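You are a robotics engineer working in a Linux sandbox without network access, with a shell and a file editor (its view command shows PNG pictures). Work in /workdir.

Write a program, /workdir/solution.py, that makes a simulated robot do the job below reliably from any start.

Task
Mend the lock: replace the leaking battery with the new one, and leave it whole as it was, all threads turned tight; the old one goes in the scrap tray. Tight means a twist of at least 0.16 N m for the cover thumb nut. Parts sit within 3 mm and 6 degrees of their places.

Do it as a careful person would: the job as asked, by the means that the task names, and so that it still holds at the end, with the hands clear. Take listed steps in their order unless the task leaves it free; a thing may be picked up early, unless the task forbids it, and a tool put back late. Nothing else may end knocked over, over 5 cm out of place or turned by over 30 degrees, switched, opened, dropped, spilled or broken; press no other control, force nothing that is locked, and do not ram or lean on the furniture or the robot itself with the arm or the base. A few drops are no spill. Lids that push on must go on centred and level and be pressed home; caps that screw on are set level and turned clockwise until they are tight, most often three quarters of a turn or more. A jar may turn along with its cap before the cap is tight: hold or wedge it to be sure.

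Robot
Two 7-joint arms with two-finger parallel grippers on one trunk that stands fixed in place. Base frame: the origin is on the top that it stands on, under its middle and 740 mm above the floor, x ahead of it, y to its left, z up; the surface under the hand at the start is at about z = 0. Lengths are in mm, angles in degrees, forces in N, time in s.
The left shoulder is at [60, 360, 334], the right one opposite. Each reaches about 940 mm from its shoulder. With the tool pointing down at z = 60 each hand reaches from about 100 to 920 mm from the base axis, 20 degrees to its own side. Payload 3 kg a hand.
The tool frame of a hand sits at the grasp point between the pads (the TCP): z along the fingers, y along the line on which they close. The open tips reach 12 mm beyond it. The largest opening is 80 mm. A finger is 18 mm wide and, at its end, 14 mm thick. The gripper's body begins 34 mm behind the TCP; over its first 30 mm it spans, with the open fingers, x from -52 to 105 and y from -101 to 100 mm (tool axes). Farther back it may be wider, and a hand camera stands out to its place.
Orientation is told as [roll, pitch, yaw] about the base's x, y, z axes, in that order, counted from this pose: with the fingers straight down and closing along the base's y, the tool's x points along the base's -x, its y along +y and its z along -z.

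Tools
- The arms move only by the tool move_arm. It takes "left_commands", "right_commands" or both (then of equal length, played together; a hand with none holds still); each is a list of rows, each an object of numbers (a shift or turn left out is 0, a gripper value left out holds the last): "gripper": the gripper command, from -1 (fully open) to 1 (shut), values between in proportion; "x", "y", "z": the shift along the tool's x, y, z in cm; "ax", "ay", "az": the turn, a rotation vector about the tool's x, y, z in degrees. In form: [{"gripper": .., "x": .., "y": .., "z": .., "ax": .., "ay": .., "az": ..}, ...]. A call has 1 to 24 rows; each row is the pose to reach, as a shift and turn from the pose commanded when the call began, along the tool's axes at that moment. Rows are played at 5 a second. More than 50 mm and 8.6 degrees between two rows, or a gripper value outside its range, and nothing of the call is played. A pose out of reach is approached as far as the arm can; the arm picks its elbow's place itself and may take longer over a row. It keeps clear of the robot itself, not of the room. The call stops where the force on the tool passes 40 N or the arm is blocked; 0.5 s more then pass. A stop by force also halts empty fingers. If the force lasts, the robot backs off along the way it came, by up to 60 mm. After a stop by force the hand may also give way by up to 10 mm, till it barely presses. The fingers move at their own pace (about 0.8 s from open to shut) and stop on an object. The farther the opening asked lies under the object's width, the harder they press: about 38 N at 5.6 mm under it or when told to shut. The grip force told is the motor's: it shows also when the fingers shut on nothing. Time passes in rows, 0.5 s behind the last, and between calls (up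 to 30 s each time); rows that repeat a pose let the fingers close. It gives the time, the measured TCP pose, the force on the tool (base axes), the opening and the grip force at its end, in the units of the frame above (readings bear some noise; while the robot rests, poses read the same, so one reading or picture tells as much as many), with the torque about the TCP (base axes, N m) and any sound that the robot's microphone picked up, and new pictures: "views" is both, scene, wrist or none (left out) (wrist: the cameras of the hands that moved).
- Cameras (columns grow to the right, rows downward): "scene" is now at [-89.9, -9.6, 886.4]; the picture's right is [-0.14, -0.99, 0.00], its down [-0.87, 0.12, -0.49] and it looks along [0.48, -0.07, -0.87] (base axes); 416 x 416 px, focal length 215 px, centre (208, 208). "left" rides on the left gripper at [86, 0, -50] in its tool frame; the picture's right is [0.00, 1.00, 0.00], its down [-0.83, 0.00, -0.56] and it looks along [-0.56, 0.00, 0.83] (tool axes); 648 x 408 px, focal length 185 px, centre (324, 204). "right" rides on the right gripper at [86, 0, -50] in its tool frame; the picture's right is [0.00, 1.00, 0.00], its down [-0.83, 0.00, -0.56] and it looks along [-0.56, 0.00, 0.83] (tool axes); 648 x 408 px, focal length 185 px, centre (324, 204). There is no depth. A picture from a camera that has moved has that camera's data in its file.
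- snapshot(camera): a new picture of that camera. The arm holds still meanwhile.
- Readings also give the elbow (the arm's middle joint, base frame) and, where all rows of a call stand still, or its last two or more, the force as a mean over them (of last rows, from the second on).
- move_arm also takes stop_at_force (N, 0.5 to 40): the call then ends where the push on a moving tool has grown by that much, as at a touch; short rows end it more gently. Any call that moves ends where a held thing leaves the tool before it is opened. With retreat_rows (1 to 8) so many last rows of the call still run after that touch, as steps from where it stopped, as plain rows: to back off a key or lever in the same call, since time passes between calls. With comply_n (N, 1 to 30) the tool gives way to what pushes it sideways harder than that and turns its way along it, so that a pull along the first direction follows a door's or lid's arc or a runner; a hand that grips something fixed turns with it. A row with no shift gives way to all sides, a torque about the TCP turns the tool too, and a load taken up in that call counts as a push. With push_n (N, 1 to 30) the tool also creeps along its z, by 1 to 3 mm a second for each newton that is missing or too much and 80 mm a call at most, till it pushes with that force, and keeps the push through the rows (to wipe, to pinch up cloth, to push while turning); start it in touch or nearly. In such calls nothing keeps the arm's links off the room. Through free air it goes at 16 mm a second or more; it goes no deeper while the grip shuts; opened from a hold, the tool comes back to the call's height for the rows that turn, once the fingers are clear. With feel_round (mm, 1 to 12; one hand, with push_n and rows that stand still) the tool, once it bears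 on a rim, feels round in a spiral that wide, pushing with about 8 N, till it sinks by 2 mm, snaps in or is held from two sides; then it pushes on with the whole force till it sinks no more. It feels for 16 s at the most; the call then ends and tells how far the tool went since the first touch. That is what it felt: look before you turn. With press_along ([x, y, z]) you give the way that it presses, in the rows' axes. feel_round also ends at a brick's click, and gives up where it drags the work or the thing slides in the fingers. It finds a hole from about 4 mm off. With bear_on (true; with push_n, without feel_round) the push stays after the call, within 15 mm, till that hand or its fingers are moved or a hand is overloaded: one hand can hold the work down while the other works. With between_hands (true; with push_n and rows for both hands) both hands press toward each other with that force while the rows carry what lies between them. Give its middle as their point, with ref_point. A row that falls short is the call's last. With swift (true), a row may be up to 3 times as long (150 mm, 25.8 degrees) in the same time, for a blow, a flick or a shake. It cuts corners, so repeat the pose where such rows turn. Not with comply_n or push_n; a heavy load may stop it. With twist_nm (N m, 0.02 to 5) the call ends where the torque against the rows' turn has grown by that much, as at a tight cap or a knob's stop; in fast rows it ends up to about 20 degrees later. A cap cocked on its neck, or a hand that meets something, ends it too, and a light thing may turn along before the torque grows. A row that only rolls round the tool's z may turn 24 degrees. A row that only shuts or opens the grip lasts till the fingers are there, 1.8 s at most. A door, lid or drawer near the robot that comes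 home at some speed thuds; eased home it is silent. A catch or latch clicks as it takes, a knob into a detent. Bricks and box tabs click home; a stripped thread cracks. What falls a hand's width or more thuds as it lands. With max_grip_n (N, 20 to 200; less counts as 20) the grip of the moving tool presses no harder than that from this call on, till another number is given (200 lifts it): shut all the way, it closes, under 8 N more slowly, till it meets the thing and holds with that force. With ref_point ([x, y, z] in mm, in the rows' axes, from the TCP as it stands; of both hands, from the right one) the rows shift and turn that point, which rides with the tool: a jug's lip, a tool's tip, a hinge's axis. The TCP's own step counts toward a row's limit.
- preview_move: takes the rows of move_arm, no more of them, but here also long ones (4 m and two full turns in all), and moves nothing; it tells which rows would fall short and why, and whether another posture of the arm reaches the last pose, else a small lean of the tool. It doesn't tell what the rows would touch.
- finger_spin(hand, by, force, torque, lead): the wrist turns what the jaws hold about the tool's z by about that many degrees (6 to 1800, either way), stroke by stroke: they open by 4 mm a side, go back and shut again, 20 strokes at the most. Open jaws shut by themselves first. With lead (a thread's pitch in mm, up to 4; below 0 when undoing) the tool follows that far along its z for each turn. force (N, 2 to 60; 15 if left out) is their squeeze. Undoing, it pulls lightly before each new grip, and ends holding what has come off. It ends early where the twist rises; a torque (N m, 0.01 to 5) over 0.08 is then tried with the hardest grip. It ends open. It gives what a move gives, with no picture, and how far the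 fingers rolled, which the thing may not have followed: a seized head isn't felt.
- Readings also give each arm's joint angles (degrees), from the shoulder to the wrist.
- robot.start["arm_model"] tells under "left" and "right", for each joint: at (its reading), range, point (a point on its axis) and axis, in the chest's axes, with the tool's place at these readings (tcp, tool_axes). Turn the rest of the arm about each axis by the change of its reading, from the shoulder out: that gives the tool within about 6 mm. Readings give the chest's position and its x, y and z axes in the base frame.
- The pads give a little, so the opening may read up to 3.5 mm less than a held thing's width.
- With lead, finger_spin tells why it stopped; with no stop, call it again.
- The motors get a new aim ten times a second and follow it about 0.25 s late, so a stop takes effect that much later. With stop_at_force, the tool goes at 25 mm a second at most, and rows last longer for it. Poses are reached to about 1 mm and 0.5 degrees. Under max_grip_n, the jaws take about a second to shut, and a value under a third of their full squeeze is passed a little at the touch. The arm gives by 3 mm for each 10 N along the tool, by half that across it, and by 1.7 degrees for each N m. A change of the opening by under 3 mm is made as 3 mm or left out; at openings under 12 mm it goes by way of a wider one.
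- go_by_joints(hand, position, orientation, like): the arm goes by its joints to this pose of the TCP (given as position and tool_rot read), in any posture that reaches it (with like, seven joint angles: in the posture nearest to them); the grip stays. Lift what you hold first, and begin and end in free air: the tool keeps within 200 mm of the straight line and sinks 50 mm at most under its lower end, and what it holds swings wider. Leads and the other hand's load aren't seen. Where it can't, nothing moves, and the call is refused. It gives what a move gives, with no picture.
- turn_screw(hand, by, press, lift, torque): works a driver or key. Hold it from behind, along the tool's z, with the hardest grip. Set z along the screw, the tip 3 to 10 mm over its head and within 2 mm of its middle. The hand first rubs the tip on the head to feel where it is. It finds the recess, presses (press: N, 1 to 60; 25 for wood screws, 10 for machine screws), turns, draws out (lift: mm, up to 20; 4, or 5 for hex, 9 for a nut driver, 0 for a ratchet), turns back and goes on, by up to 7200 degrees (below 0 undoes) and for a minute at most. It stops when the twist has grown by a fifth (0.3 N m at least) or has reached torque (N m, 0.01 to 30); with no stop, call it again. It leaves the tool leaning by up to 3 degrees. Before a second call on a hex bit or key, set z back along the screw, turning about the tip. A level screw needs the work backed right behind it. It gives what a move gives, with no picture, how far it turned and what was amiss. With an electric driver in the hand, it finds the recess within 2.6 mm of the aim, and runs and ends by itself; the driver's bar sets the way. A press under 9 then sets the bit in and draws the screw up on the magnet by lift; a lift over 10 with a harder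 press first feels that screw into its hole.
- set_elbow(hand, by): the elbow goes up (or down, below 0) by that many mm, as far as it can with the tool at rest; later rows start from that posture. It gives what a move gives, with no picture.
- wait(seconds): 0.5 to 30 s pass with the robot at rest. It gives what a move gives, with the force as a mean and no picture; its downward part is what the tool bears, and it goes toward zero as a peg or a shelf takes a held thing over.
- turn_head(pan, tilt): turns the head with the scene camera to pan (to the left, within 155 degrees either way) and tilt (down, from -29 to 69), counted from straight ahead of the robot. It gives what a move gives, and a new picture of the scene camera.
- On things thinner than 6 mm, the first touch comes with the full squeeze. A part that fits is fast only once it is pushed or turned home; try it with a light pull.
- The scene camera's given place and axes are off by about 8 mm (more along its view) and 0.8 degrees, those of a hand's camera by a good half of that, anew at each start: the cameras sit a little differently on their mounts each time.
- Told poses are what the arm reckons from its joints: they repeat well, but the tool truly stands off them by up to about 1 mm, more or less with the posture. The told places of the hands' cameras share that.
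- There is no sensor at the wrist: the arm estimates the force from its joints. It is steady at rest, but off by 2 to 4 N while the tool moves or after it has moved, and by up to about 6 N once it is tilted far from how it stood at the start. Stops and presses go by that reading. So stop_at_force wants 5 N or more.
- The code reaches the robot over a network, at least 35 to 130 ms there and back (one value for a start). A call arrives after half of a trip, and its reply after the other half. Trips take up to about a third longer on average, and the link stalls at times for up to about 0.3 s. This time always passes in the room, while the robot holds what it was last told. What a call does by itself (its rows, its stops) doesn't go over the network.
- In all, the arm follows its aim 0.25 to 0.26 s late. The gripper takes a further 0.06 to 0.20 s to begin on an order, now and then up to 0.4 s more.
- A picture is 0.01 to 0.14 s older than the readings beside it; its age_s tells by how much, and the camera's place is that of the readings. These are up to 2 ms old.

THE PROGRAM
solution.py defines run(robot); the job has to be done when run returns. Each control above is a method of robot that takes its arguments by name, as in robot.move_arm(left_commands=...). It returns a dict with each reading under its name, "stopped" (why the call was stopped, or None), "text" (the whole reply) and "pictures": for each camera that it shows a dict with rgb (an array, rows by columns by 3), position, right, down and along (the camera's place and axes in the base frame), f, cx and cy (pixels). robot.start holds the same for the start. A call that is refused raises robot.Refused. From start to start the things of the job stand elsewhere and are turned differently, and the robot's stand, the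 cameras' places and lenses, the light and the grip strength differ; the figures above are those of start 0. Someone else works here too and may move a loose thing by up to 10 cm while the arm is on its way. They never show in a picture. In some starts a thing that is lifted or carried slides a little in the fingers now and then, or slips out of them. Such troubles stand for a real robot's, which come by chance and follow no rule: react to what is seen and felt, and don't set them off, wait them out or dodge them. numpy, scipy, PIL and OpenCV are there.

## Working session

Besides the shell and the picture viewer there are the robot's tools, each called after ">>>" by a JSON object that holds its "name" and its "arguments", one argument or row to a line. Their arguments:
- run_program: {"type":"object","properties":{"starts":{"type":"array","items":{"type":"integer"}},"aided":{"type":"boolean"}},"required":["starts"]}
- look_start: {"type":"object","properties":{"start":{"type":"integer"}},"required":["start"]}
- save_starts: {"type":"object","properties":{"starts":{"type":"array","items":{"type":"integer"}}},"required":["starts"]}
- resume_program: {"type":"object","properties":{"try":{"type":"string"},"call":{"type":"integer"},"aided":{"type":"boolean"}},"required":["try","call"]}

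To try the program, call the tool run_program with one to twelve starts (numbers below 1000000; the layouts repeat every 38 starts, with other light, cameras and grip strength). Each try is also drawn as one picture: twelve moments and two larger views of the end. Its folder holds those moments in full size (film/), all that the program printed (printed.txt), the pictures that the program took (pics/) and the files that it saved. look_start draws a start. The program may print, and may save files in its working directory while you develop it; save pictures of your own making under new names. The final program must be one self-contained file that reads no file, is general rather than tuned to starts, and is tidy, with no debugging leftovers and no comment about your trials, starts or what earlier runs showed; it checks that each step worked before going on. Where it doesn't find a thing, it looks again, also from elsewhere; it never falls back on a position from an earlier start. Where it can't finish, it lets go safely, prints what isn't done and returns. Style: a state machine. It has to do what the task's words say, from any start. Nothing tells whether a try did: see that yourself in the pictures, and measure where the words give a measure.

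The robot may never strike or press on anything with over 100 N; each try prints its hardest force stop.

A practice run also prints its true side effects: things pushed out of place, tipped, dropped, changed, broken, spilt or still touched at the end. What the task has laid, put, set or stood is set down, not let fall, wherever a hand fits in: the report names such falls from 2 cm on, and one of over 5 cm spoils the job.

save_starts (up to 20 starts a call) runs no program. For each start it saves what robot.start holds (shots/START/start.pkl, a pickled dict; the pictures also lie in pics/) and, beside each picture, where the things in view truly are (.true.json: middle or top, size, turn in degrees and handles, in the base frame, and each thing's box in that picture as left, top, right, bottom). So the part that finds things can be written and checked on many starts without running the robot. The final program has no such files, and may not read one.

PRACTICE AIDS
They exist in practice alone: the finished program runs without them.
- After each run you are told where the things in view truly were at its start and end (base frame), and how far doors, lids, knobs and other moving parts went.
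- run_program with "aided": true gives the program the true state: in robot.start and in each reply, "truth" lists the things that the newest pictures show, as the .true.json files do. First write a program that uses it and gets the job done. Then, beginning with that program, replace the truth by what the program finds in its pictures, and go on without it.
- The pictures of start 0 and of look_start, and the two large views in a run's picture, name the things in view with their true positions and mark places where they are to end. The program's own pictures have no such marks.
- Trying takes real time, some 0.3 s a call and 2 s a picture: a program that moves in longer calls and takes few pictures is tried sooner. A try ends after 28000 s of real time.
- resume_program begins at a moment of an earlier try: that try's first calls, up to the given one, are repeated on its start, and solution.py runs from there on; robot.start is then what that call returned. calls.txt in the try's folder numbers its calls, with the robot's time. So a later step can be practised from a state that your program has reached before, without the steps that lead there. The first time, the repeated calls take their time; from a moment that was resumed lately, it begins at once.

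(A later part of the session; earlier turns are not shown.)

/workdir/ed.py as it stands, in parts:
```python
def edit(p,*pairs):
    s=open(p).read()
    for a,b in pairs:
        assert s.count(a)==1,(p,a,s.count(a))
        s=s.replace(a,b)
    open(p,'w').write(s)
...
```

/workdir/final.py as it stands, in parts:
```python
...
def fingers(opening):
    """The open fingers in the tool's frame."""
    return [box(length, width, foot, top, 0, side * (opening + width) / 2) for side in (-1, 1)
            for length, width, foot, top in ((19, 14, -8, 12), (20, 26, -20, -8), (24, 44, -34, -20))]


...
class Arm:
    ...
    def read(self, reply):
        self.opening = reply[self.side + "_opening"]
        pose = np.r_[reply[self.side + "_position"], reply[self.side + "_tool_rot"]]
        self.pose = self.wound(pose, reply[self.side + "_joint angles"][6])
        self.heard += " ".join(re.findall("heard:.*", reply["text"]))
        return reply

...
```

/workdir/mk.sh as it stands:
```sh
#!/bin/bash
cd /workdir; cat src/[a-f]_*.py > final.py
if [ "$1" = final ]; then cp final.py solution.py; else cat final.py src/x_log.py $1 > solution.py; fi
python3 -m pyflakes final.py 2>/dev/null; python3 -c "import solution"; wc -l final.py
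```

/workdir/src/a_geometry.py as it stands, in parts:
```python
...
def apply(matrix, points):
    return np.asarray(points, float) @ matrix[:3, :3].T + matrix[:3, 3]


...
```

```bash
cd /workdir && cat src/f_job.py; cat src/x_log.py
```

```text
# ---------------------------------------------------------------- the job

class State(Enum):
    SURVEY = "park the arms and look over the table with the head"
    PLAN = "choose the next move and the arm for it"
    FIND = "look for a thing from all round"
    REACH = "go over the part and look at it"
    GRASP = "take hold of it"
    UNSCREW = "undo a nut"
    LIFT = "lift the part clear"
    LAY = "lay it on the table"
    DISCARD = "lay it in the scrap tray"
    SEAT = "put it in its place in the lock"
    FASTEN = "press it home or screw it tight"
    RELEASE = "let go and see that it is where it should be"
    RECOVER = "get clear after a trouble"
    GIVE_UP = "let go safely and say what is not done"
    DONE = "done"


class Job:
    HOVER = 70.0
    LOOKOUTS = ((330, -100), (420, 250), (380, -400))

    def __init__(self, robot):
        self.robot, self.room, self.counts = robot, Room(), Counter()
        self.arms = Arm(robot, "left"), Arm(robot, "right")
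        self.arm = self.taker = None                    # the arm at work, and the one that ends the move
        self.part = self.target = self.sought = None
        self.grip = self.held = None                    # the tool's frame in the part, and the part's in the tool
        self.sight = None                               # what see_held gave before the lift
        self.sag = 0.0                                  # how far the part may hang lower than reckoned
        self.square = False                             # the part sits in the fingers as its place needs it

    def run(self):
        state = State.SURVEY
        while state is not State.DONE:
            try:
                state = getattr(self, state.name.lower())()
            except (Trouble, self.robot.Refused) as trouble:
                print(f"{state.name} ({self.part.name if self.part else 'start'}): {trouble}")
                state = State.DONE if state is State.GIVE_UP else State.RECOVER
            except Stuck:
                state = State.GIVE_UP

    # ---- states

    def survey(self):
        for arm in self.arms:
            arm.follow(np.r_[arm.aim[:2], max(arm.aim[2], 380), arm.aim[3:]], 45.0, 80)
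            arm.posture(arm.PARKED)
        room = self.room
        for pan, down in (self.robot.start["head pan, tilt"], (0, 60), (-30, 60), (30, 60)):
            room.survey(View(self.robot.turn_head(pan=pan, tilt=down)["pictures"]["scene"]))
            if all(thing.pose is not None for thing in (room.lock, room.leaflet, room.tray, room.new)):
                break
        return State.PLAN

    def plan(self):
        room = self.room
        self.part, self.target = room.next_move()
        if self.part is None:
            self.use(None)
            print("The lock is whole with its new battery, and the old one lies in the scrap tray.")
            return State.DONE
        self.sought = next((thing for thing in (room.lock, room.tray, self.part) if thing.place == "astray"), None)
        if self.sought:
            left, right = self.arms
            self.use(left if left.polar(self.lookout()[0])[0] < 680 else right)
        else:
            self.taker = self.arm_for(room.tray.pose if self.target == "tray" else room.lock.pose @ self.part.seat, "put")
            self.use(self.arm_for(room.pose(self.part), "pick", self.taker))
        if self.arm.mount is None:
            self.sought = room.lock
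        return State.FIND if self.sought else State.REACH

    def find(self):
        thing, arm, room = self.sought, self.arm, self.room
        self.count(("searches", thing), 16)
        centre, height, radius = self.lookout()
        views, mount = self.look_round(centre, height), arm.mount
        if mount is None:
            pose, mount = room.calibrate(views, centre, radius)
        else:
            pose = room.recognise(thing, views, centre, radius)
        self.counts["misses", thing] = self.counts["misses", thing] + 1 if pose is None else 0
        if pose is not None and height < 200 and np.linalg.norm(pose[:2, 3] - centre) < 110:
            arm.mount = mount
            room.settle(thing, pose, views)
        elif pose is not None:
            thing.pose = pose
        return State.PLAN

    def reach(self):
        self.count(("picks", self.part, self.target), 12)
        opening = self.choose_grip()
        self.travel(shifted(self.arm.pose_at(self.room.pose(self.part) @ self.grip), self.HOVER), opening)
        self.room.follow_up(self.part, self.look())
        return State.GRASP

    def grasp(self):
        part, arm, pose = self.part, self.arm, self.room.pose(self.part)
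        goal = arm.pose_at(pose @ self.grip)
        arm.go(backed(goal, 36), speed=25)
        arm.touch(goal, slack=3)
        short = arm.pose[2] - goal[2]
        if short < 5:
            arm.grip(0, max_grip_n=200)
        if short >= 5 or not -5 < arm.opening - part.width < (3 if self.square else 22):
            self.miss("the fingers did not get it")
        self.held = frame((0, 0, short)) @ self.held
        on_stud = part.fastening == "thread" and distance(pose, self.room.lock.pose @ part.seat) < THREAD_LENGTH + 3
        return State.UNSCREW if on_stud else State.LIFT

    def unscrew(self):
        arm = self.arm
        top = (self.part.seat @ self.part.grip)[2, 3] + THREAD_LENGTH
        for turns in (THREAD_TURNS + 0.8, 2, 2):
            self.spin(360 * turns, top, arm.roll_range())
            start = arm.aim
            if not arm.touch(shifted(start, 10), force=6):
                return State.LIFT
            arm.follow(start, 5.0)
        raise Trouble("the nut does not come off")

    def lift(self):
        part, arm = self.part, self.arm
        rise = part.lead_in + 8 if part.place == "lock" and part.fastening != "thread" else 10
        score, slide = self.sight = self.see_held(self.look())
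        if score < 0.4 and self.counts["missed", part] < 2:
            self.miss("it is not between the fingers as it should be")
        if score >= 0.4 and np.abs(slide).max() > 4:
            self.held, self.sight, self.square = twist(slide) @ self.held, (score, 0 * slide), False
        part.place, part.fast, self.sag = "hand", False, 0.1 * part.shape.high[:2].max()
        arm.go(shifted(arm.aim, rise), speed=25)
        if self.target == "table" or not self.square or arm is not self.taker:
            return State.LAY
        return State.DISCARD if self.target == "tray" else State.SEAT

    def lay(self):
        part, layer = self.part, (self.arm, inverse(self.held))
        for taker in (self.taker, self.arm):
            grip = part.grip if self.suits(taker, part.grip) else flat(yaw=180) @ part.grip
            spots = self.room.spots(part, layer, (taker, grip))
            if spots:
                break
            self.counts["put", part, taker] += 1
        self.set_down(self.approach(None, self.reachable(None, spots[:20]), 20 + self.sag), "table")
        part.pose = levelled(part.pose)
        return State.RELEASE

    def discard(self):
        spots = [flat(x, 0, TRAY_FLOOR, yaw + half_turn) for yaw in (0, 15, -15, 30, -30)
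                 for x in ((0, 12, -12) if abs(yaw) == 30 else (0,)) for half_turn in (0, 180)]
        self.set_down(self.approach(self.room.tray, self.reachable(self.room.tray, spots), 40 + self.sag), "tray")
        return State.RELEASE

    def seat(self):
        part, arm, lock = self.part, self.arm, self.room.lock
        seats, height = [part.seat], part.lead_in + 12
        if part.fastening == "thread":
            seats = sorted((part.seat @ flat(z=THREAD_LENGTH, yaw=yaw) for yaw in range(0, 360, 45)),
                           key=lambda seat: arm.strain(arm.pose_at(lock.pose @ seat @ inverse(self.held))))
            height -= THREAD_LENGTH
        goal = self.approach(lock, self.reachable(lock, seats), height)
        if not self.square:
            return State.LAY
        arm.heard = ""
        arm.touch(shifted(goal, -5), slack=8)
        for width in (3, 4, 5):
            if arm.pose[2] - goal[2] > 3:
                arm.feel(width)
        if abs(arm.pose[2] - goal[2]) > 3:
            raise Trouble("it does not go into its place")
        return State.FASTEN

    def fasten(self):
        part, arm = self.part, self.arm
        part.place = "lock"
        if part.fastening == "thread":
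            self.tighten()
        elif part.fastening == "snap":
            for force in (25, 30, 34):
                if "snap" not in arm.heard:
                    arm.press(force)
            if "snap" not in arm.heard:
                raise Trouble("it does not snap in")
        part.fast = True
        return State.RELEASE

    def release(self):
        arm = self.arm
        arm.grip(min(arm.opening + (9 if self.part.place == "tray" else 14), 80))
        arm.go(shifted(arm.aim, self.HOVER), speed=25)
        self.room.follow_up(self.part, self.look())
        return State.PLAN

    def recover(self):
        self.count(("troubles", self.part, self.target), 8)
        part, arm = self.part, self.arm
        if arm is None:
            return State.SURVEY
        arm.wait()
        self.room.lock.place = "astray"
        if self.carries():
            part.pose = tool_frame(arm.pose) @ self.held
            if arm.opening > 0.6 * part.width:
                return State.LAY
            part.place = "astray"
        arm.grip(min(max(arm.opening + 10, part.opening), 80))
        arm.go(shifted(arm.aim, max(150 - arm.aim[2], 20)), speed=25)
        return State.PLAN

    def give_up(self):
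        room, arm = self.room, self.arm
        undone = [part.name for part in room.outer if part.place != "lock"]
        print("The job is not done. The old battery is " + ("" if room.old.place == "tray" else "not ") +
              "in the scrap tray, the new one is " + ("" if room.new.place == "lock" else "not ") +
              "in the lock. Not fitted or not fast: " + (", ".join(undone) or "nothing") + ".")
        if arm is not None:
            if self.carries():
                arm.touch(shifted(arm.aim, -arm.aim[2]))
                self.part.place = "astray"
            arm.grip(min(arm.opening + 14, 80))
            arm.go(shifted(arm.aim, max(150 - arm.aim[2], 20)), speed=25)
            self.use(None)
        return State.DONE

    # ---- choosing and moving the arms

    def count(self, key, limit):
        self.counts[key] += 1
        if self.counts[key] > limit:
            raise Stuck()

    def miss(self, words):
        self.counts["missed", self.part] += 1
        self.part.pose, self.part.place = self.room.pose(self.part), "astray"
        raise Trouble(words)

    def carries(self):
        return self.part is not None and self.part.place == "hand"

    def arm_for(self, place, task, rather=None):
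        """The arm that has failed least at a task with this part; of equals, the one that reaches a place best."""
        return min(self.arms, key=lambda arm: (self.counts[task, self.part, arm],
                                               0 if arm.spans(place[:3, 3]) else arm.polar(place[:3, 3])[0],
                                               arm is not rather))

    def use(self, arm):
        """Parks the arm at work, if it is another one, and brings this one forward."""
        if arm is not self.arm:
            if self.arm is not None:
                x, y, z = Arm.READY[0]
                self.travel(np.array([x, y * self.arm.sign, z, 0, 0, 0], float))
                self.arm.posture(Arm.PARKED)
            self.arm = arm
            if arm is not None:
                arm.posture(Arm.READY)

    def travel(self, goal, opening=None):
        arm, part = self.arm, self.part if self.carries() else None
        paths = self.room.routes(arm, goal, max(arm.opening, opening or 0), part, self.held, self.sag)
        path = next((path for path in paths[:-1] if not arm.misses(path[::len(path) // 22 + 1])), paths[0])
        arm.go(*path, speed=30 if part else 45, opening=opening)
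        if part and arm.opening < 0.6 * part.width:
            raise Trouble("it slipped out of the fingers")

    # ---- looking

    def look(self):
        if self.carries():
            self.part.pose = tool_frame(self.arm.pose) @ self.held
        return self.arm.look()

    def lookout(self):
        """Where to look for the thing sought, from what height and how far round: farther after each miss."""
        thing, lookouts = self.sought, [(np.array(spot, float), 280, 320) for spot in self.LOOKOUTS]
        if thing.pose is not None:
            centre = thing.pose[:2, 3]
            lookouts = [(centre, 170 if thing is self.room.lock else 130, 150), (centre, 250, 320)] + lookouts
        return lookouts[self.counts["misses", thing] % len(lookouts)]

    def look_round(self, centre, height):
        """Views of a place from three sides, heights and standpoints."""
        arm, views = self.arm, []
        stances = [(55, 0, -60), (-50, 45, 0), (-145, 10, 60)]
        for wrist, rise, aside in stances if arm.wrist(arm.aim) > -45 else stances[::-1]:
            y = np.clip(centre[1], -420, 400) + aside * arm.sign
            nearest = arm.shoulder[0] + np.sqrt(max(335 ** 2 - (y - arm.shoulder[1]) ** 2, 0))
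            for x in np.clip(centre[0], nearest, 500) + np.array([0, 50, 100]):
                pose = np.array([x, y, height + rise, 0, 0, 0], float)
                pose = self.room.cleared(shifted(pose, yaw=arm.polar(pose)[1] + arm.sign * wrist))
                if arm.reaches(pose):
                    self.travel(pose, 80)
                    views.append(self.look())
                    break
        if not views:
            self.counts["misses", self.sought] += 1
            raise Trouble("the hand can't get there to look")
        return views

    def see_held(self, view):
        """How sure it is that the part is between the fingers, and how it has shifted and swung there."""
        part, tool, fits = self.part, tool_frame(self.arm.pose), []
        self.room.blind([view], part)
        for swing in (0, 8, -8):
            start = tool @ frame(rotation=turn(pitch=swing)) @ self.held
            pose = refine([view], part.looks, start, (4, 1, 3, 1, 4, 1), (12, 6, 3), tool)
            fits.append((self.room.rate(part, [view], pose), inverse(tool) @ pose @ inverse(self.held)))
        score, change = max(fits, key=lambda pair: pair[0] - 0.01 * angle(pair[1], np.eye(4)))
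        return score, np.r_[change[:3, 3], Rotation.from_matrix(change[:3, :3]).as_rotvec(degrees=True)] * [1, 0, 1, 0, 1, 0]

    def follow_slide(self, view):
        """Takes in how the part has slid between the fingers since it was lifted."""
        (score, slide), (first_score, bias) = self.see_held(view), self.sight
        size = np.abs(slide - bias).max()
        if score < min(0.4, 0.6 * first_score) or size > 12:
            self.sag, self.square = 0.6 * self.part.shape.high[:2].max(), False
        elif min(score, first_score) >= 0.4 and size > 1.2:
            self.held, self.square = twist(slide - bias) @ self.held, self.square and size < 5

    # ---- handling

    def suits(self, arm, grip):
        """Tells whether the wrist can turn the part, gripped so, the way that it has to end."""
        return (self.target == "tray" or self.part.fastening == "thread" or
                arm.strain(arm.pose_at(self.room.lock.pose @ self.part.seat @ grip)) < 140)

    def choose_grip(self):
        """Chooses the plainest grip that is free and in reach; returns the opening for it."""
        part, arm, room, pose = self.part, self.arm, self.room, self.room.pose(self.part)
        grid, options, nut = room.heights(room.solids(part), 5), [], part.fastening == "thread"
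        slants = [(0, 0, 1)] if part.place == "lock" else itertools.product((0, 15, 30), (0, 20, -20, 35, -35), (1, 0))
        chance = np.random.default_rng(self.counts["picks", part, self.target])
        for (lean, skew, roll), yaw in itertools.product(slants, range(0, 360, 45 if nut else 180)):
            plain = tool_pose(pose @ flat(yaw=yaw) @ part.grip)
            tool = arm.wound(plain * [1, 1, 1, roll, 1, 1] + [0, 0, 0.11 * lean, 0, lean, skew])
            opening = min(part.opening + 0.6 * abs(skew) + 0.6 * abs(plain[3] - tool[3]), 80)
            grip = flat(z=0.11 * lean, yaw=0 if nut else yaw) @ part.grip @ frame(rotation=turn(pitch=lean))
            square = lean == skew == 0 and part.place != "loose" and self.suits(arm, grip)
            clash = max(room.depth(grid, apply(tool_frame(tool), hand_points(round(opening)))), 0)
            cost = 5 * clash + lean + abs(skew) * (1.5 + part.shape.high[0] / 50) + abs(plain[3] - tool[3])
            cost += 0.05 * arm.strain(tool) + 8 * (yaw and not nut) + 12 * (not square)
            options.append((cost + 15 * self.counts["missed", part] * chance.random(), tool, opening, grip, square))
        for _, tool, opening, grip, square in sorted(options, key=lambda option: option[0]):
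            if arm.strain(tool) < 150 and arm.reaches(tool, self.HOVER):
                self.grip, self.held, self.square = inverse(pose) @ tool_frame(tool), inverse(grip), square
                return opening
        self.counts["pick", part, arm] += 1
        room.shunned.append((part.shape, pose))
        raise Trouble(f"the {arm.side} arm can't reach it")

    def pose_for(self, base, spot):
        """The tool's pose that puts the part at a spot on a thing or, with no thing, on the table."""
        return self.arm.pose_at((spot if base is None else base.pose @ spot) @ inverse(self.held))

    def reachable(self, base, spots):
        for spot in spots:
            pose = self.pose_for(base, spot)
            if self.arm.strain(pose) < 150 and self.arm.reaches(pose, self.HOVER):
                return spot
        self.counts["put", self.part, self.arm] += 1
        raise Trouble(f"the {self.arm.side} arm can't reach a place for it")

    def approach(self, base, spot, height):
        """Carries the part over a spot, looks at both and lines them up; returns the tool's pose at the spot."""
        self.travel(shifted(self.pose_for(base, spot), height))
        view = self.look()
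        if base is not None:
            self.room.follow_up(base, view)
        self.follow_slide(view)
        goal = self.pose_for(base, spot)
        self.arm.go(shifted(goal, height), speed=15)
        return goal

    def set_down(self, goal, place):
        part, arm = self.part, self.arm
        for force in (8, 18):
            if arm.pose[2] - goal[2] > 4:
                arm.touch(shifted(goal, -10), slack=13, force=force)
        if arm.pose[2] - goal[2] > 12 + self.sag / 2:
            self.room.shunned.append((part.shape, tool_frame(arm.pose) @ self.held))
            raise Trouble("something is in the way")
        part.pose, part.place = tool_frame(arm.pose) @ self.held, place
        for key in [("missed", part)] + [("pick", part, other) for other in self.arms]:
            del self.counts[key]

    def regrip_rows(self, start, yaw):
        """Rows that open the fingers and roll them back to a yaw; the second one takes the opening."""
        return [start, start] + self.arm.roll_rows(start, yaw)

    def spin(self, degrees, height, span):
        """Turns a nut stroke by stroke within a span of yaws, following its thread to a height; ends holding it."""
        arm, (first, last) = self.arm, span[::int(np.sign(degrees))]
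        arm.follow(arm.aim * [1, 1, 1, 0, 0, 1], 5.0)
        while abs(degrees) > 1:
            stroke = np.clip(last - arm.aim[5], -abs(degrees), abs(degrees))
            degrees -= stroke
            rows = [arm.aim] + arm.roll_rows(arm.aim, arm.aim[5] + stroke)
            rise = np.clip(height - arm.aim[2], -abs(stroke) / 360, abs(stroke) / 360)
            rows = [shifted(row, z) for row, z in zip(rows, np.linspace(0, rise, len(rows)))]
            openings = {0: 0}
            if abs(degrees) > 1:
                openings[len(rows) + 1] = self.part.width + 8
                rows += self.regrip_rows(rows[-1], first)
            ended = arm.play(rows, openings)
            if ended:
                raise Trouble(f"the turning stopped: {ended}")

    def tighten(self):
        """Runs the nut down, then turns on until its corners have twice pushed the fingers apart.

        The fingers ride over the corners at about twice the twist that is asked, far short of harm to the thread.
        """
        arm, rises = self.arm, 0
        low, high = arm.roll_range()
        arm.grip(0, max_grip_n=30)
        self.spin(260 - 360 * THREAD_TURNS, (self.part.seat @ self.part.grip)[2, 3], (low, high))
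        for _ in range(70):
            if arm.aim[5] - 15 < low:
                arm.play(self.regrip_rows(arm.aim, high), {1: self.part.width + 8})
                arm.grip(0)
            before = arm.opening
            arm.play([shifted(arm.aim, yaw=-15)])
            rises += arm.opening > before + 0.35
            if rises == 2:
                return
        raise Trouble("the nut does not get tight")


def run(robot):
    Job(robot).run()


# ---- development only
import pickle as _pk, time as _tm, traceback as _tb, os as _os
_TN = {'lever':'door lever','thumb turn':'thumb turn','cover':'lock cover','clamp':'battery clamp','old battery':'leaking battery','new battery':'new battery','near nut':'cover thumb nut','far nut':'cover thumb nut','lock':'door lock','scrap tray':'scrap tray','leaflet':'leaflet'}
class _Spy:
    def __init__(s, robot):
        s.r, s.start, s.Refused, s.t, s.truth, s.n, s.pics, s.job = robot, robot.start, robot.Refused, 0, None, 0, 0, None
        s.log = open('log.txt', 'w'); s.full = open('full.txt', 'w')
    def say(s, *a): print('%6.1f #%d' % (s.t, s.n), *a, file=s.log, flush=True)
    def __getattr__(s, name):
        def call(**kw):
            s.n += 1
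            r = getattr(s.r, name)(**kw); s.t = r.get('t', s.t)
            text = ' | '.join(l for l in r['text'].split('\n') if not l.startswith(('left_', 'right_', 'chest', 'head', 't:', 'stops so far')) and 'joints allow' not in l)
            side = s.job.arm.side if s.job and s.job.arm else 'left'
            rows = kw.get(side + '_commands')
            print(s.n, s.t, name, {k: v for k, v in kw.items() if 'commands' not in k}, len(rows or ()), [r.get(side + '_' + k) for k in ('position', 'tool_rot', 'contact_force', 'opening', 'grasp_force', 'joint angles')], text[:330], file=s.full, flush=True)
            if name != 'preview_move' and ('heard' in text or 'out of reach' in text or (r.get('stopped') and 'as was asked' not in text and 'sank' not in text)): s.say('   !', name, text[:200])
            if r.get('pictures'):
                s.truth = r.get('truth'); s.pics += 1
                cam, p = list(r['pictures'].items())[0]; j = s.job
                _pk.dump(dict(pic={k: v for k, v in p.items() if k != 'rgb'}, png=cv2.imencode('.png', p['rgb'])[1], cam=cam, truth=s.truth, arm=j.arm and (j.arm.pose, j.arm.opening, j.arm.mount), held=j.held, part=j.part and j.part.name,
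                              things={t.name: (t.place, t.pose) for t in (j.room.lock, j.room.tray, j.room.leaflet, *j.room.parts)}), open('p%03d.pkl' % s.pics, 'wb'))
            return r
        return call
    def err(s, name, pose):
        ts = [t for t in s.truth or () if t['name'] == _TN[name]]
        if not ts or pose is None: return ''
        t = min(ts, key=lambda t: np.linalg.norm(np.array(t['centre'][:2]) - pose[:2, 3]))
        T = flat(*t['centre'][:2], t['foot_top_z'][0], t['yaw']) @ flat(0, -51.7 * (name == 'lever')); d = inverse(T) @ pose
        return 'ERR %.1f %.1f %.1f y%.1f tilt %s' % (*d[:3, 3], wrap(heading(d), 45 if 'nut' in name else 180 if name in ('scrap tray', 'clamp', 'thumb turn', 'old battery') else 360), t['tilt'])
def _p(F): return 'None' if F is None else '(%.1f %.1f %.1f y%.1f t%.1f)' % (*F[:3, 3], heading(F), tilt(F))
def run(robot):
    spy = _Spy(robot); job = spy.job = Job(spy); room = job.room
    def hook(owner, name, after=None, before=None):
        f = getattr(owner, name)
        def g(*a, **k):
            if before: before(*a, **k)
            t0 = _tm.process_time(); r = f(*a, **k)
            if after: after(r, _tm.process_time() - t0, *a, **k)
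            return r
        setattr(owner, name, g)
    def state(name):
        f = getattr(job, name)
        def g():
            if name not in ('plan',): spy.say(name.upper(), (job.sought if name == 'find' else job.part).name if job.part else '', job.arm.side[0] if job.arm else '')
            try: return f()
            except (Trouble, spy.Refused) as e: spy.say('   TROUBLE', e); raise
        setattr(job, name, g)
    for st in State:
        if st is not State.DONE: state(st.name.lower())
    hook(room, 'survey', lambda r, dt, v: spy.say('   survey', *[f'{t.name} {_p(t.pose)} {spy.err(t.name, t.pose)};' for t in (room.lock, room.leaflet, room.tray, room.new)], '%.1fs' % dt))
    hook(room, 'calibrate', lambda r, dt, v, *a: spy.say('   calib p%d' % spy.pics, len(v), _p(r[0]), spy.err('lock', r[0]), 'mount', None if r[1] is None else np.round(r[1][:3, 3], 1), '%.1fs' % dt))
    hook(room, 'recognise', lambda r, dt, t, v, *a: spy.say('   recog p%d' % spy.pics, len(v), t.name, _p(r), r is not None and round(room.rate(t, v, r), 2), '%.1fs' % dt))
    hook(room, 'settle', lambda r, dt, t, *a: spy.say('   settle', t.name, t.place, spy.err(t.name, t.pose)))
    hook(room, 'refit', lambda r, dt, t, *a: spy.say('   refit p%d' % spy.pics, t.name, '%.2f/%.2f' % room.last, 'moved', _p(inverse(room.pose(t)) @ r[1]), spy.err(t.name, r[1])))
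    hook(job, 'see_held', lambda r, dt, v: spy.say('   held p%d %.2f' % (spy.pics, r[0]), 'd %.1f %.1f a%.1f' % tuple(r[1][[0, 2, 4]]), 'op', job.arm.opening, spy.err(job.part.name, tool_frame(job.arm.pose) @ job.held)))
    hook(job, 'choose_grip', lambda r, dt: None if job.square else spy.say('   grip', np.round(tool_pose(job.grip), 1)))
    hook(job, 'approach', lambda r, dt, *a: spy.say('   goal', np.round(r, 1).tolist()))
    for arm in job.arms:
        hook(arm, 'touch', lambda r, dt, g, *a, arm=arm, **k: r and spy.say('   touch z%.1f' % arm.pose[2]))
        hook(arm, 'feel', lambda r, dt, w, arm=arm: spy.say('   FEEL', np.round(arm.pose[:3], 1).tolist()))
        hook(arm, 'roll_range', lambda r, dt: spy.say('   range %.0f' % (r[1] - r[0])))
    try:
        if 'RESUME' in globals(): RESUME(job)
        job.run()
    except Exception: spy.say(_tb.format_exc()); raise
    finally: print('t', spy.t, 'calls', spy.n, 'pics', spy.pics)
```

```bash
cd /workdir && cat ed.py lg.sh vlib.py t3.py && cat src/x_layouts.py | head -50
```

```text
def edit(p,*pairs):
    s=open(p).read()
    for a,b in pairs:
        assert s.count(a)==1,(p,a,s.count(a))
        s=s.replace(a,b)
    open(p,'w').write(s)
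def between(p,a,b,new):
    s=open(p).read(); i=s.index(a); j=s.index(b,i) if b else len(s); open(p,'w').write(s[:i]+new+s[j:])
A,B,C,D,E,F,X=['/workdir/src/'+n+'.py' for n in ('a_geometry','b_things','c_vision','d_arm','e_room','f_job','x_log')]
#!/bin/bash
# usage: lg.sh run from to  : compact log
awk -v a=${2:-0} -v b=${3:-99999} '$1>=a && $1<=b' runs/$1/log.txt | grep -v -E '   goal|heard: pop|GRASP|LIFT|RELEASE' | sed -E 's/ +/ /g; s/ tilt 0$//; s/ 0\.0 y/ y/g; s/ t0\.0//; s/ moved//; s/\(the readings.*//' | cut -c1-${W:-130}
exec(open('/workdir/final.py').read())
import pickle,glob,time,os
TN={'lever':'door lever','thumb turn':'thumb turn','cover':'lock cover','clamp':'battery clamp','old battery':'leaking battery','new battery':'new battery','near nut':'cover thumb nut','far nut':'cover thumb nut','lock':'door lock','scrap tray':'scrap tray','leaflet':'leaflet'}
def raw(run,n):
    d=pickle.load(open(f'/workdir/runs/{run}/p{n:03d}.pkl','rb')); d['pic']['rgb']=cv2.imdecode(d['png'],1); return d
def load(run,n,mount='own'):
    d=raw(run,n)
    if d['cam']=='scene': v=View(d['pic'])
    else:
        pose,op,m=d['arm']; m=m if isinstance(mount,str) else mount
        v=View(d['pic'],np.eye(4) if m is None else m,[(Shape(*HAND[:2],*fingers(op)),tool_frame(pose))])
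    v.d=d; return v
def mkroom(v):
    r=Room(); r.by={t.name:t for t in (r.lock,r.tray,r.leaflet,*r.parts)}
    for k,(pl,po) in v.d['things'].items(): r.by[k].place,r.by[k].pose=pl,po
    return r
def truth(v,name,near=None):
    ts=[t for t in v.d['truth'] or () if t['name']==TN[name]]
    if not ts: return None
    t=ts[0] if near is None else min(ts,key=lambda t:np.linalg.norm(np.array(t['centre'][:2])-near[:2,3]))
    return flat(*t['centre'][:2],t['foot_top_z'][0],t['yaw'])@flat(0,-51.7*(name=='lever'))
def err(T,P,period=360):
    if T is None or P is None: return 'None'
    d=inverse(T)@P; return '%.1f %.1f %.1f y%.1f t%.0f'%(*d[:3,3],wrap(heading(d),period),tilt(d))
def img(v,S=1,gamma=.6,mask=None,over=()):
    im=(255*np.clip(v.rgb[...,::-1]/1.25,0,1)**gamma).astype(np.uint8) if mask is None else cv2.cvtColor((255*v.mask(mask)).astype(np.uint8),cv2.COLOR_GRAY2BGR)
    im=cv2.resize(im,None,fx=S,fy=S,interpolation=cv2.INTER_CUBIC)
    for k,(sh,P) in enumerate(over):
        if P is not None:
            for u in v.outline(sh,P)[1]: cv2.circle(im,tuple(((u+.5)*S).astype(int)),0,[(0,255,0),(0,0,255),(255,0,255)][k%3],-1)
    return im
def crop(v,im,point,w,h,S=1):
    c=((v.project(np.asarray(point,float))+.5)*S).astype(int); c=np.clip(c,0,v.size*S).astype(int)
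    return cv2.copyMakeBorder(im,h,h,w,w,0)[c[1]+h-h//2:c[1]+2*h-h//2,c[0]+w-w//2:c[0]+2*w-w//2].copy()
def tile(ims,n,name='v/a.png'):
    ims=list(ims)
    while len(ims)%n: ims.append(ims[0]*0)
    cv2.imwrite('/workdir/'+name,np.vstack([np.hstack(ims[i:i+n]) for i in range(0,len(ims),n)]))
def pf(F): return 'None' if F is None else '(%.1f %.1f %.1f y%.1f t%.1f)'%(*F[:3,3],heading(F),tilt(F))
exec(open('vlib.py').read())
import re
class Fake: start=pickle.load(open('shots/0/start.pkl','rb'))
def go(run):
    out=[]
    for l in open(f'runs/{run}/log.txt'):
        m=re.search(r'(refit|held) p(\d+) ?([a-z ]*)',l)
        if not m: continue
        n=int(m[2]); v=load(run,n); r=mkroom(v); t0=time.time()
        if m[1]=='refit':
            th=r.by[m[3].strip()]; s,P=r.refit(th,v); out.append(f'{n} {th.name[:9]} %.2f/%.2f'%r.last)
        else:
            j=Job(Fake); j.room=r; j.part=r.by[v.d['part']]; j.arm=j.arms[0]; j.arm.pose=v.d['arm'][0]; j.held=v.d['held']
            s,sl=j.see_held(v); out.append(f'{n} H {j.part.name[:9]} %.2f (%.1f %.1f %.1f)'%(s,*sl[[0,2,4]]))
        if n>(66 if run[-1]=='0' else 48 if run[-1]=='7' else 65): break
    return run+': '+' | '.join(out)
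from multiprocessing import Pool
for l in Pool(2).map(go,['018_start0','018_start7','018_start14'],1): print(l)
v=load('018_start7',29); r=mkroom(v); p=r.cover; g=r.heights(r.solids(p),5)
for roll in (0,1):
  for yaw in (0,180):
    t=tool_pose(p.pose@flat(yaw=yaw)@p.grip)*[1,1,1,roll,1,1]; pts=apply(tool_frame(t),hand_points(74)); d=r.height_at(g,pts)-pts[:,2]; print(np.round(t),d.max(),np.round(pts[d.argmax()]))
LAY=[((356.0, -110.0, -103.0), (264.0, -368.0, -15.0), (338.0, 192.0, -77.0)), ((353.0, -73.0, -90.0), (296.0, -363.0, -56.0), (298.0, 197.0, -62.0)), ((266.0, -70.0, -134.0), (263.0, -371.0, 29.0), (268.0, 229.0, -74.0)), ((271.0, -90.0, -140.0), (322.0, -431.0, 97.0), (340.0, 191.0, -67.0)), ((296.0, -113.0, -92.0), (267.0, -433.0, 4.0), (307.0, 170.0, -98.0)), ((248.0, -140.0, -98.0), (293.0, -424.0, 111.0), (319.0, 145.0, -59.0)), ((289.0, -100.0, -39.0), (314.0, -455.0, 155.0), (310.0, 178.0, -117.0)), ((172.0, -108.0, -101.0), (259.0, -384.0, 164.0), (329.0, 209.0, -101.0)), ((206.0, -90.0, -118.0), (316.0, -383.0, 167.0), (306.0, 178.0, -68.0)), ((342.0, -101.0, -67.0), (258.0, -439.0, -98.0), (263.0, 176.0, -68.0)), ((257.0, -106.0, -126.0), (234.0, -412.0, 6.0), (320.0, 186.0, -58.0)), ((241.0, -53.0, -132.0), (275.0, -409.0, 173.0), (260.0, 208.0, -85.0)), ((210.0, -120.0, -118.0), (229.0, -364.0, 67.0), (243.0, 160.0, -120.0)), ((178.0, -126.0, -92.0), (303.0, -433.0, -87.0), (278.0, 193.0, -118.0)), ((285.0, 8.0, -107.0), (296.0, -342.0, -134.0), (255.0, 303.0, -100.0)), ((211.0, -94.0, -89.0), (241.0, -368.0, 86.0), (322.0, 203.0, -90.0)), ((140.0, -92.0, -99.0), (242.0, -405.0, 39.0), (334.0, 83.0, -103.0)), ((206.0, -102.0, -57.0), (315.0, -344.0, -67.0), (297.0, 187.0, -96.0)), ((378.0, -133.0, -82.0), (242.0, -459.0, 151.0), (273.0, 151.0, -58.0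)), ((205.0, -121.0, -100.0), (276.0, -413.0, 47.0), (306.0, 173.0, -78.0)), ((388.0, -124.0, -103.0), (273.0, -380.0, -74.0), (265.0, 146.0, -71.0)), ((266.0, -117.0, -112.0), (312.0, -358.0, -180.0), (229.0, 170.0, -62.0)), ((258.0, -2.0, -112.0), (230.0, -317.0, 71.0), (256.0, 293.0, -68.0)), ((255.0, -131.0, -97.0), (325.0, -346.0, -145.0), (273.0, 134.0, -109.0)), ((139.0, -57.0, -99.0), (251.0, -297.0, -5.0), (345.0, 111.0, 145.0)), ((198.0, -105.0, -114.0), (298.0, -386.0, 90.0), (348.0, 188.0, -73.0)), ((179.0, -120.0, -99.0), (312.0, -425.0, 160.0), (347.0, 164.0, -127.0)), ((270.0, -102.0, -57.0), (302.0, -347.0, 44.0), (345.0, 207.0, -69.0)), ((242.0, -94.0, -94.0), (261.0, -431.0, 164.0), (237.0, 177.0, -109.0)), ((294.0, -61.0, -112.0), (287.0, -290.0, 87.0), (264.0, 210.0, -78.0)), ((262.0, -101.0, -92.0), (249.0, -414.0, -162.0), (348.0, 186.0, -58.0)), ((228.0, -105.0, -51.0), (251.0, -456.0, -31.0), (345.0, 171.0, -119.0)), ((232.0, -104.0, -54.0), (315.0, -356.0, 171.0), (249.0, 151.0, -98.0)), ((282.0, -101.0, -129.0), (304.0, -443.0, -174.0), (267.0, 154.0, -105.0)), ((290.0, -121.0, -125.0), (276.0, -367.0, 1.0), (315.0, 160.0, -68.0)), ((273.0, -104.0, -92.0), (339.0, -428.0, 79.0), (328.0, 164.0, -106.0)), ((231.0, -171.0, -73.0), (246.0, -502.0, -32.0), (282.0, 108.0, -81.0)), ((311.0, -65.0, -125.0), (298.0, -304.0, 88.0), (305.0, 225.0, -81.0))]
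```

```bash
cd /workdir && python3 - <<'E'
exec(open('ed.py').read())
edit(F,("if score >= 0.4 and np.abs(slide).max() > 4:","if score >= 0.4 and self.extent(slide) > 4:"),
("size = np.abs(slide - bias).max()","size = self.extent(slide - bias)"),
("    def follow_slide(self, view):",'''    def extent(self, slide):
        """A measure of a slide; a swing counts the more, the farther the part stands out from the fingers."""
        reach = np.abs(apply(self.held, self.part.shape.filling)[:, 0]).max()
        return max(np.abs(slide[:3]).max(), abs(slide[4]) * min(reach / 50, 1))

    def follow_slide(self, view):'''))
E
./mk.sh
```

```text
1380 final.py
```

>>> {"name": "run_program", "arguments": {
  "starts": [0,7,14,12,15,31,36,24],
  "aided": true
}}

```text
start 0: the program ran to its end; ended at 794 s after 491 calls; force stops 0; side effects: none; picture: runs/019_start0/film.png
truly, at the start (base frame, mm): door lock middle [356.0, -110.0, 48.0], turned -103.0 degrees; new battery middle [264.0, -368.0, 17.0], turned -15.0 degrees; lock cover middle [356.0, -110.0, 55.0], turned -103.0 degrees; door lever middle [401.0, -147.0, 95.0], turned -103.0 degrees; lock scrap top [338.0, 192.0, 4.0], turned -77.0 degrees; leaflet middle [605.0, -238.0, 133.0], turned -97.0 degrees; parts board middle [265.0, -415.0, 4.0], turned -110.0 degrees; scrap tray middle [338.0, 192.0, 15.0], turned -77.0 degrees
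truly, at the end (base frame, mm): door lock middle [355.0, -109.0, 48.0], turned -103.0 degrees; lock cover middle [355.0, -110.0, 55.0], turned -102.0 degrees; cover thumb nut middle [380.0, 4.0, 80.0], turned -158.0 degrees; cover thumb nut middle [329.0, -222.0, 80.0], turned -160.0 degrees; thumb turn middle [340.0, -177.0, 85.0], turned -102.0 degrees; door lever middle [400.0, -145.0, 95.0], turned -103.0 degrees; leaking battery middle [337.0, 191.0, 13.0], turned -76.0 degrees; lock scrap top [338.0, 192.0, 4.0], turned -77.0 degrees; leaflet middle [605.0, -238.0, 133.0], turned -97.0 degrees
The lock is whole with its new battery, and the old one lies in the scrap tray.
t 794.4 calls 491 pics 73

start 7: the program ran to its end; ended at 656 s after 410 calls; force stops 0; side effects: none; picture: runs/019_start7/film.png
truly, at the start (base frame, mm): door lock middle [172.0, -108.0, 48.0], turned -101.0 degrees; new battery middle [259.0, -384.0, 17.0], turned 164.0 degrees; lock cover middle [172.0, -108.0, 55.0], turned -101.0 degrees; door lever middle [218.0, -143.0, 95.0], turned -101.0 degrees; lock scrap top [329.0, 209.0, 4.0], turned -101.0 degrees; leaflet middle [531.0, -82.0, 133.0], turned -82.0 degrees; parts board middle [253.0, -422.0, 4.0], turned -70.0 degrees; scrap tray middle [329.0, 209.0, 15.0], turned -101.0 degrees
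truly, at the end (base frame, mm): door lock middle [171.0, -107.0, 48.0], turned -101.0 degrees; lock cover middle [171.0, -108.0, 55.0], turned -101.0 degrees; cover thumb nut middle [515.0, 280.0, 7.0], turned -142.0 degrees; cover thumb nut middle [411.0, 355.0, 7.0], turned -162.0 degrees; thumb turn middle [440.0, 311.0, 11.0], turned -41.0 degrees; door lever middle [578.0, 364.0, 21.0], turned -41.0 degrees; leaking battery middle [328.0, 209.0, 13.0], turned -101.0 degrees; lock scrap top [329.0, 209.0, 4.0], turned -101.0 degrees; scrap tray middle [329.0, 209.0, 15.0], turned -101.0 degrees; leaflet middle [533.0, -84.0, 133.0], turned -83.0 degrees
SEAT (near nut): the left arm stopped: out of reach
LAY (near nut): the left arm stopped: out of reach
LAY (near nut): the left arm stopped: out of reach
FIND (near nut): the left arm stopped: out of reach
RECOVER (near nut): the left arm stopped: out of reach
RECOVER (near nut): the left arm stopped: out of reach
RECOVER (near nut): the left arm stopped: out of reach
RECOVER (near nut): the left arm stopped: out of reach
RECOVER (near nut): the left arm stopped: out of reach
The job is not done. The old battery is in the scrap tray, the new one is in the lock. Not fitted or not fast: lever, thumb turn, far nut, near nut.
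GIVE_UP (near nut): the left arm stopped: out of reach
t 656.3 calls 410 pics 61

start 14: the program ran to its end; ended at 542 s after 340 calls; force stops 1, the hardest at 40 N; side effects: none; picture: runs/019_start14/film.png
truly, at the start (base frame, mm): door lock middle [285.0, 8.0, 48.0], turned -107.0 degrees; new battery middle [296.0, -342.0, 14.0], turned -134.0 degrees; lock cover middle [285.0, 8.0, 55.0], turned -107.0 degrees; door lever middle [327.0, -32.0, 95.0], turned -107.0 degrees; lock scrap top [255.0, 303.0, 4.0], turned -100.0 degrees; leaflet middle [547.0, -7.0, 133.0], turned -93.0 degrees; scrap tray middle [255.0, 303.0, 15.0], turned -100.0 degrees; parts board middle [250.0, -302.0, 4.0], turned -111.0 degrees
truly, at the end (base frame, mm): door lock middle [286.0, 7.0, 48.0], turned -107.0 degrees; new battery middle [296.0, -341.0, 14.0], turned -134.0 degrees; battery clamp middle [167.0, 22.0, 5.0], turned -27.0 degrees; lock cover middle [426.0, 341.0, 18.0], turned -127.0 degrees; cover thumb nut middle [498.0, 303.0, 7.0], turned -92.0 degrees; thumb turn middle [411.0, 445.0, 11.0], turned 52.0 degrees; door lever middle [152.0, -158.0, 21.0], turned -128.0 degrees; leaking battery middle [254.0, 301.0, 13.0], turned 94.0 degrees; lock scrap top [255.0, 303.0, 4.0], turned -100.0 degrees
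LAY (near nut): it slipped out of the fingers
FIND (new battery): the right arm stopped: stopped in row 6 (right hand): the arm was blocked (forearm on something outside); the commanded pose is now the measured one
LAY (new battery): the right arm can't reach a place for it
LAY (new battery): the right arm can't reach a place for it
LAY (new battery): the right arm can't reach a place for it
LAY (new battery): the right arm can't reach a place for it
LAY (new battery): the right arm can't reach a place for it
LAY (new battery): the right arm can't reach a place for it
LAY (new battery): the right arm can't reach a place for it
LAY (new battery): the right arm can't reach a place for it
The job is not done. The old battery is in the scrap tray, the new one is not in the lock. Not fitted or not fast: lever, thumb turn, far nut, near nut, cover, clamp.
t 541.7 calls 340 pics 52

start 12: the program ran to its end; ended at 1036 s after 660 calls; force stops 0; side effects: none; picture: runs/019_start12/film.png
truly, at the start (base frame, mm): door lock middle [210.0, -120.0, 48.0], turned -118.0 degrees; new battery middle [229.0, -364.0, 17.0], turned 67.0 degrees; lock cover middle [210.0, -120.0, 55.0], turned -118.0 degrees; door lever middle [243.0, -167.0, 95.0], turned -118.0 degrees; lock scrap top [243.0, 160.0, 4.0], turned -120.0 degrees; leaflet middle [545.0, -34.0, 133.0], turned -101.0 degrees; scrap tray middle [243.0, 160.0, 15.0], turned -120.0 degrees; parts board middle [273.0, -372.0, 4.0], turned -92.0 degrees
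truly, at the end (base frame, mm): door lock middle [209.0, -118.0, 48.0], turned -118.0 degrees; lock cover middle [209.0, -119.0, 55.0], turned -118.0 degrees; cover thumb nut middle [263.0, -16.0, 80.0], turned 114.0 degrees; cover thumb nut middle [154.0, -221.0, 80.0], turned 123.0 degrees; thumb turn middle [176.0, -180.0, 85.0], turned -118.0 degrees; door lever middle [242.0, -166.0, 95.0], turned -118.0 degrees; leaking battery middle [242.0, 161.0, 13.0], turned 60.0 degrees; lock scrap top [243.0, 160.0, 4.0], turned -120.0 degrees
GRASP (thumb turn): the fingers did not get it
The lock is whole with its new battery, and the old one lies in the scrap tray.
t 1035.7 calls 660 pics 85

start 15: the program ran to its end; ended at 1004 s after 670 calls; force stops 0; side effects: none; picture: runs/019_start15/film.png
truly, at the start (base frame, mm): door lock middle [211.0, -94.0, 48.0], turned -89.0 degrees; new battery middle [241.0, -368.0, 14.0], turned 86.0 degrees; lock cover middle [211.0, -94.0, 55.0], turned -89.0 degrees; cover thumb nut middle [209.0, 22.0, 80.0], turned -89.0 degrees; thumb turn middle [212.0, -164.0, 85.0], turned -89.0 degrees; door lever middle [263.0, -119.0, 95.0], turned -89.0 degrees; lock scrap top [322.0, 203.0, 4.0], turned -90.0 degrees; leaflet middle [570.0, 11.0, 133.0], turned -73.0 degrees; parts board middle [273.0, -434.0, 4.0], turned -115.0 degrees; scrap tray middle [322.0, 203.0, 15.0], turned -90.0 degrees
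truly, at the end (base frame, mm): door lock middle [210.0, -93.0, 48.0], turned -89.0 degrees; lock cover middle [210.0, -92.0, 55.0], turned -89.0 degrees; cover thumb nut middle [207.0, 23.0, 80.0], turned -143.0 degrees; cover thumb nut middle [212.0, -209.0, 80.0], turned 170.0 degrees; thumb turn middle [211.0, -163.0, 85.0], turned -89.0 degrees; door lever middle [262.0, -117.0, 95.0], turned -89.0 degrees; leaking battery middle [322.0, 200.0, 13.0], turned -90.0 degrees; lock scrap top [322.0, 203.0, 4.0], turned -90.0 degrees
REACH (new battery): the right arm can't reach it
LAY (new battery): it slipped out of the fingers
SEAT (cover): it slipped out of the fingers
The lock is whole with its new battery, and the old one lies in the scrap tray.
t 1003.5 calls 670 pics 92

start 31: the program ran to its end; ended at 820 s after 482 calls; force stops 1, the hardest at 40 N; side effects: none; picture: runs/019_start31/film.png
truly, at the start (base frame, mm): door lock middle [228.0, -105.0, 48.0], turned -51.0 degrees; new battery middle [251.0, -456.0, 16.0], turned -31.0 degrees; lock cover middle [228.0, -105.0, 55.0], turned -51.0 degrees; thumb turn middle [271.0, -160.0, 85.0], turned -51.0 degrees; door lever middle [284.0, -93.0, 95.0], turned -51.0 degrees; lock scrap top [345.0, 171.0, 4.0], turned -119.0 degrees; leaflet middle [546.0, -171.0, 133.0], turned -81.0 degrees; parts board middle [311.0, -399.0, 4.0], turned -104.0 degrees; scrap tray middle [345.0, 171.0, 15.0], turned -119.0 degrees
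truly, at the end (base frame, mm): door lock middle [228.0, -103.0, 48.0], turned -51.0 degrees; lock cover middle [229.0, -104.0, 55.0], turned -51.0 degrees; cover thumb nut middle [156.0, -13.0, 80.0], turned -142.0 degrees; cover thumb nut middle [301.0, -194.0, 80.0], turned -123.0 degrees; thumb turn middle [272.0, -158.0, 85.0], turned -51.0 degrees; door lever middle [285.0, -92.0, 95.0], turned -52.0 degrees; leaking battery middle [346.0, 170.0, 13.0], turned 61.0 degrees; lock scrap top [345.0, 171.0, 4.0], turned -119.0 degrees; leaflet middle [546.0, -171.0, 133.0], turned -81.0 degrees
The lock is whole with its new battery, and the old one lies in the scrap tray.
t 819.9 calls 482 pics 73

start 36: the program ran to its end; ended at 801 s after 500 calls; force stops 0; side effects: none; picture: runs/019_start36/film.png
truly, at the start (base frame, mm): door lock middle [231.0, -171.0, 48.0], turned -73.0 degrees; new battery middle [246.0, -502.0, 17.0], turned -32.0 degrees; lock cover middle [231.0, -171.0, 55.0], turned -73.0 degrees; cover thumb nut middle [264.0, -282.0, 80.0], turned -73.0 degrees; thumb turn middle [251.0, -238.0, 85.0], turned -73.0 degrees; door lever middle [288.0, -181.0, 95.0], turned -73.0 degrees; lock scrap top [282.0, 108.0, 4.0], turned -81.0 degrees; leaflet middle [539.0, -272.0, 133.0], turned -90.0 degrees; scrap tray middle [282.0, 108.0, 15.0], turned -81.0 degrees; parts board middle [247.0, -473.0, 4.0], turned -98.0 degrees
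truly, at the end (base frame, mm): door lock middle [231.0, -170.0, 48.0], turned -73.0 degrees; lock cover middle [230.0, -170.0, 55.0], turned -73.0 degrees; cover thumb nut middle [197.0, -59.0, 80.0], turned -152.0 degrees; cover thumb nut middle [264.0, -281.0, 80.0], turned -145.0 degrees; thumb turn middle [251.0, -237.0, 85.0], turned -73.0 degrees; door lever middle [288.0, -180.0, 95.0], turned -73.0 degrees; leaking battery middle [282.0, 108.0, 13.0], turned -81.0 degrees; lock scrap top [282.0, 108.0, 4.0], turned -81.0 degrees; leaflet middle [539.0, -272.0, 133.0], turned -90.0 degrees
The lock is whole with its new battery, and the old one lies in the scrap tray.
t 800.6 calls 500 pics 77

start 24: the program ran to its end; ended at 1189 s after 745 calls; force stops 0; side effects: none; picture: runs/019_start24/film.png
truly, at the start (base frame, mm): door lock middle [139.0, -57.0, 48.0], turned -99.0 degrees; new battery middle [251.0, -297.0, 17.0], turned -5.0 degrees; lock cover middle [139.0, -57.0, 55.0], turned -99.0 degrees; cover thumb nut middle [157.0, 58.0, 80.0], turned -99.0 degrees; cover thumb nut middle [120.0, -171.0, 80.0], turned -99.0 degrees; thumb turn middle [127.0, -126.0, 85.0], turned -99.0 degrees; door lever middle [185.0, -91.0, 95.0], turned -99.0 degrees; lock scrap top [345.0, 111.0, 4.0], turned 145.0 degrees; leaflet middle [592.0, -64.0, 133.0], turned -87.0 degrees; scrap tray middle [345.0, 111.0, 15.0], turned 145.0 degrees; parts board middle [251.0, -341.0, 4.0], turned -126.0 degrees
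truly, at the end (base frame, mm): door lock middle [137.0, -56.0, 48.0], turned -99.0 degrees; new battery middle [145.0, -9.0, 50.0], turned -100.0 degrees; battery clamp middle [141.0, -34.0, 63.0], turned -99.0 degrees; lock cover middle [421.0, 273.0, 34.0], turned -142.0 degrees; cover thumb nut middle [350.0, -66.0, 7.0], turned -139.0 degrees; cover thumb nut middle [458.0, 259.0, 8.0], turned 87.0 degrees; thumb turn middle [275.0, -5.0, 11.0], turned -100.0 degrees; door lever middle [594.0, 367.0, 21.0], turned -39.0 degrees; leaking battery middle [343.0, 111.0, 13.0], turned 145.0 degrees; lock scrap top [345.0, 111.0, 4.0], turned 145.0 degrees
REACH (lever): the lever is not where it should be
REACH (lever): the lever is not where it should be
FIND (lever): the left arm stopped: out of reach
REACH (cover): the cover is not where it should be
SEAT (cover): the left arm stopped: out of reach
SEAT (cover): the left arm stopped: out of reach
SEAT (cover): the left arm stopped: out of reach
SEAT (cover): the left arm stopped: out of reach
SEAT (cover): the left arm stopped: out of reach
SEAT (cover): the left arm stopped: out of reach
SEAT (cover): the left arm stopped: out of reach
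SEAT (cover): it slipped out of the fingers
The job is not done. The old battery is in the scrap tray, the new one is in the lock. Not fitted or not fast: lever, thumb turn, far nut, near nut, cover.
t 1188.5 calls 745 pics 149
```

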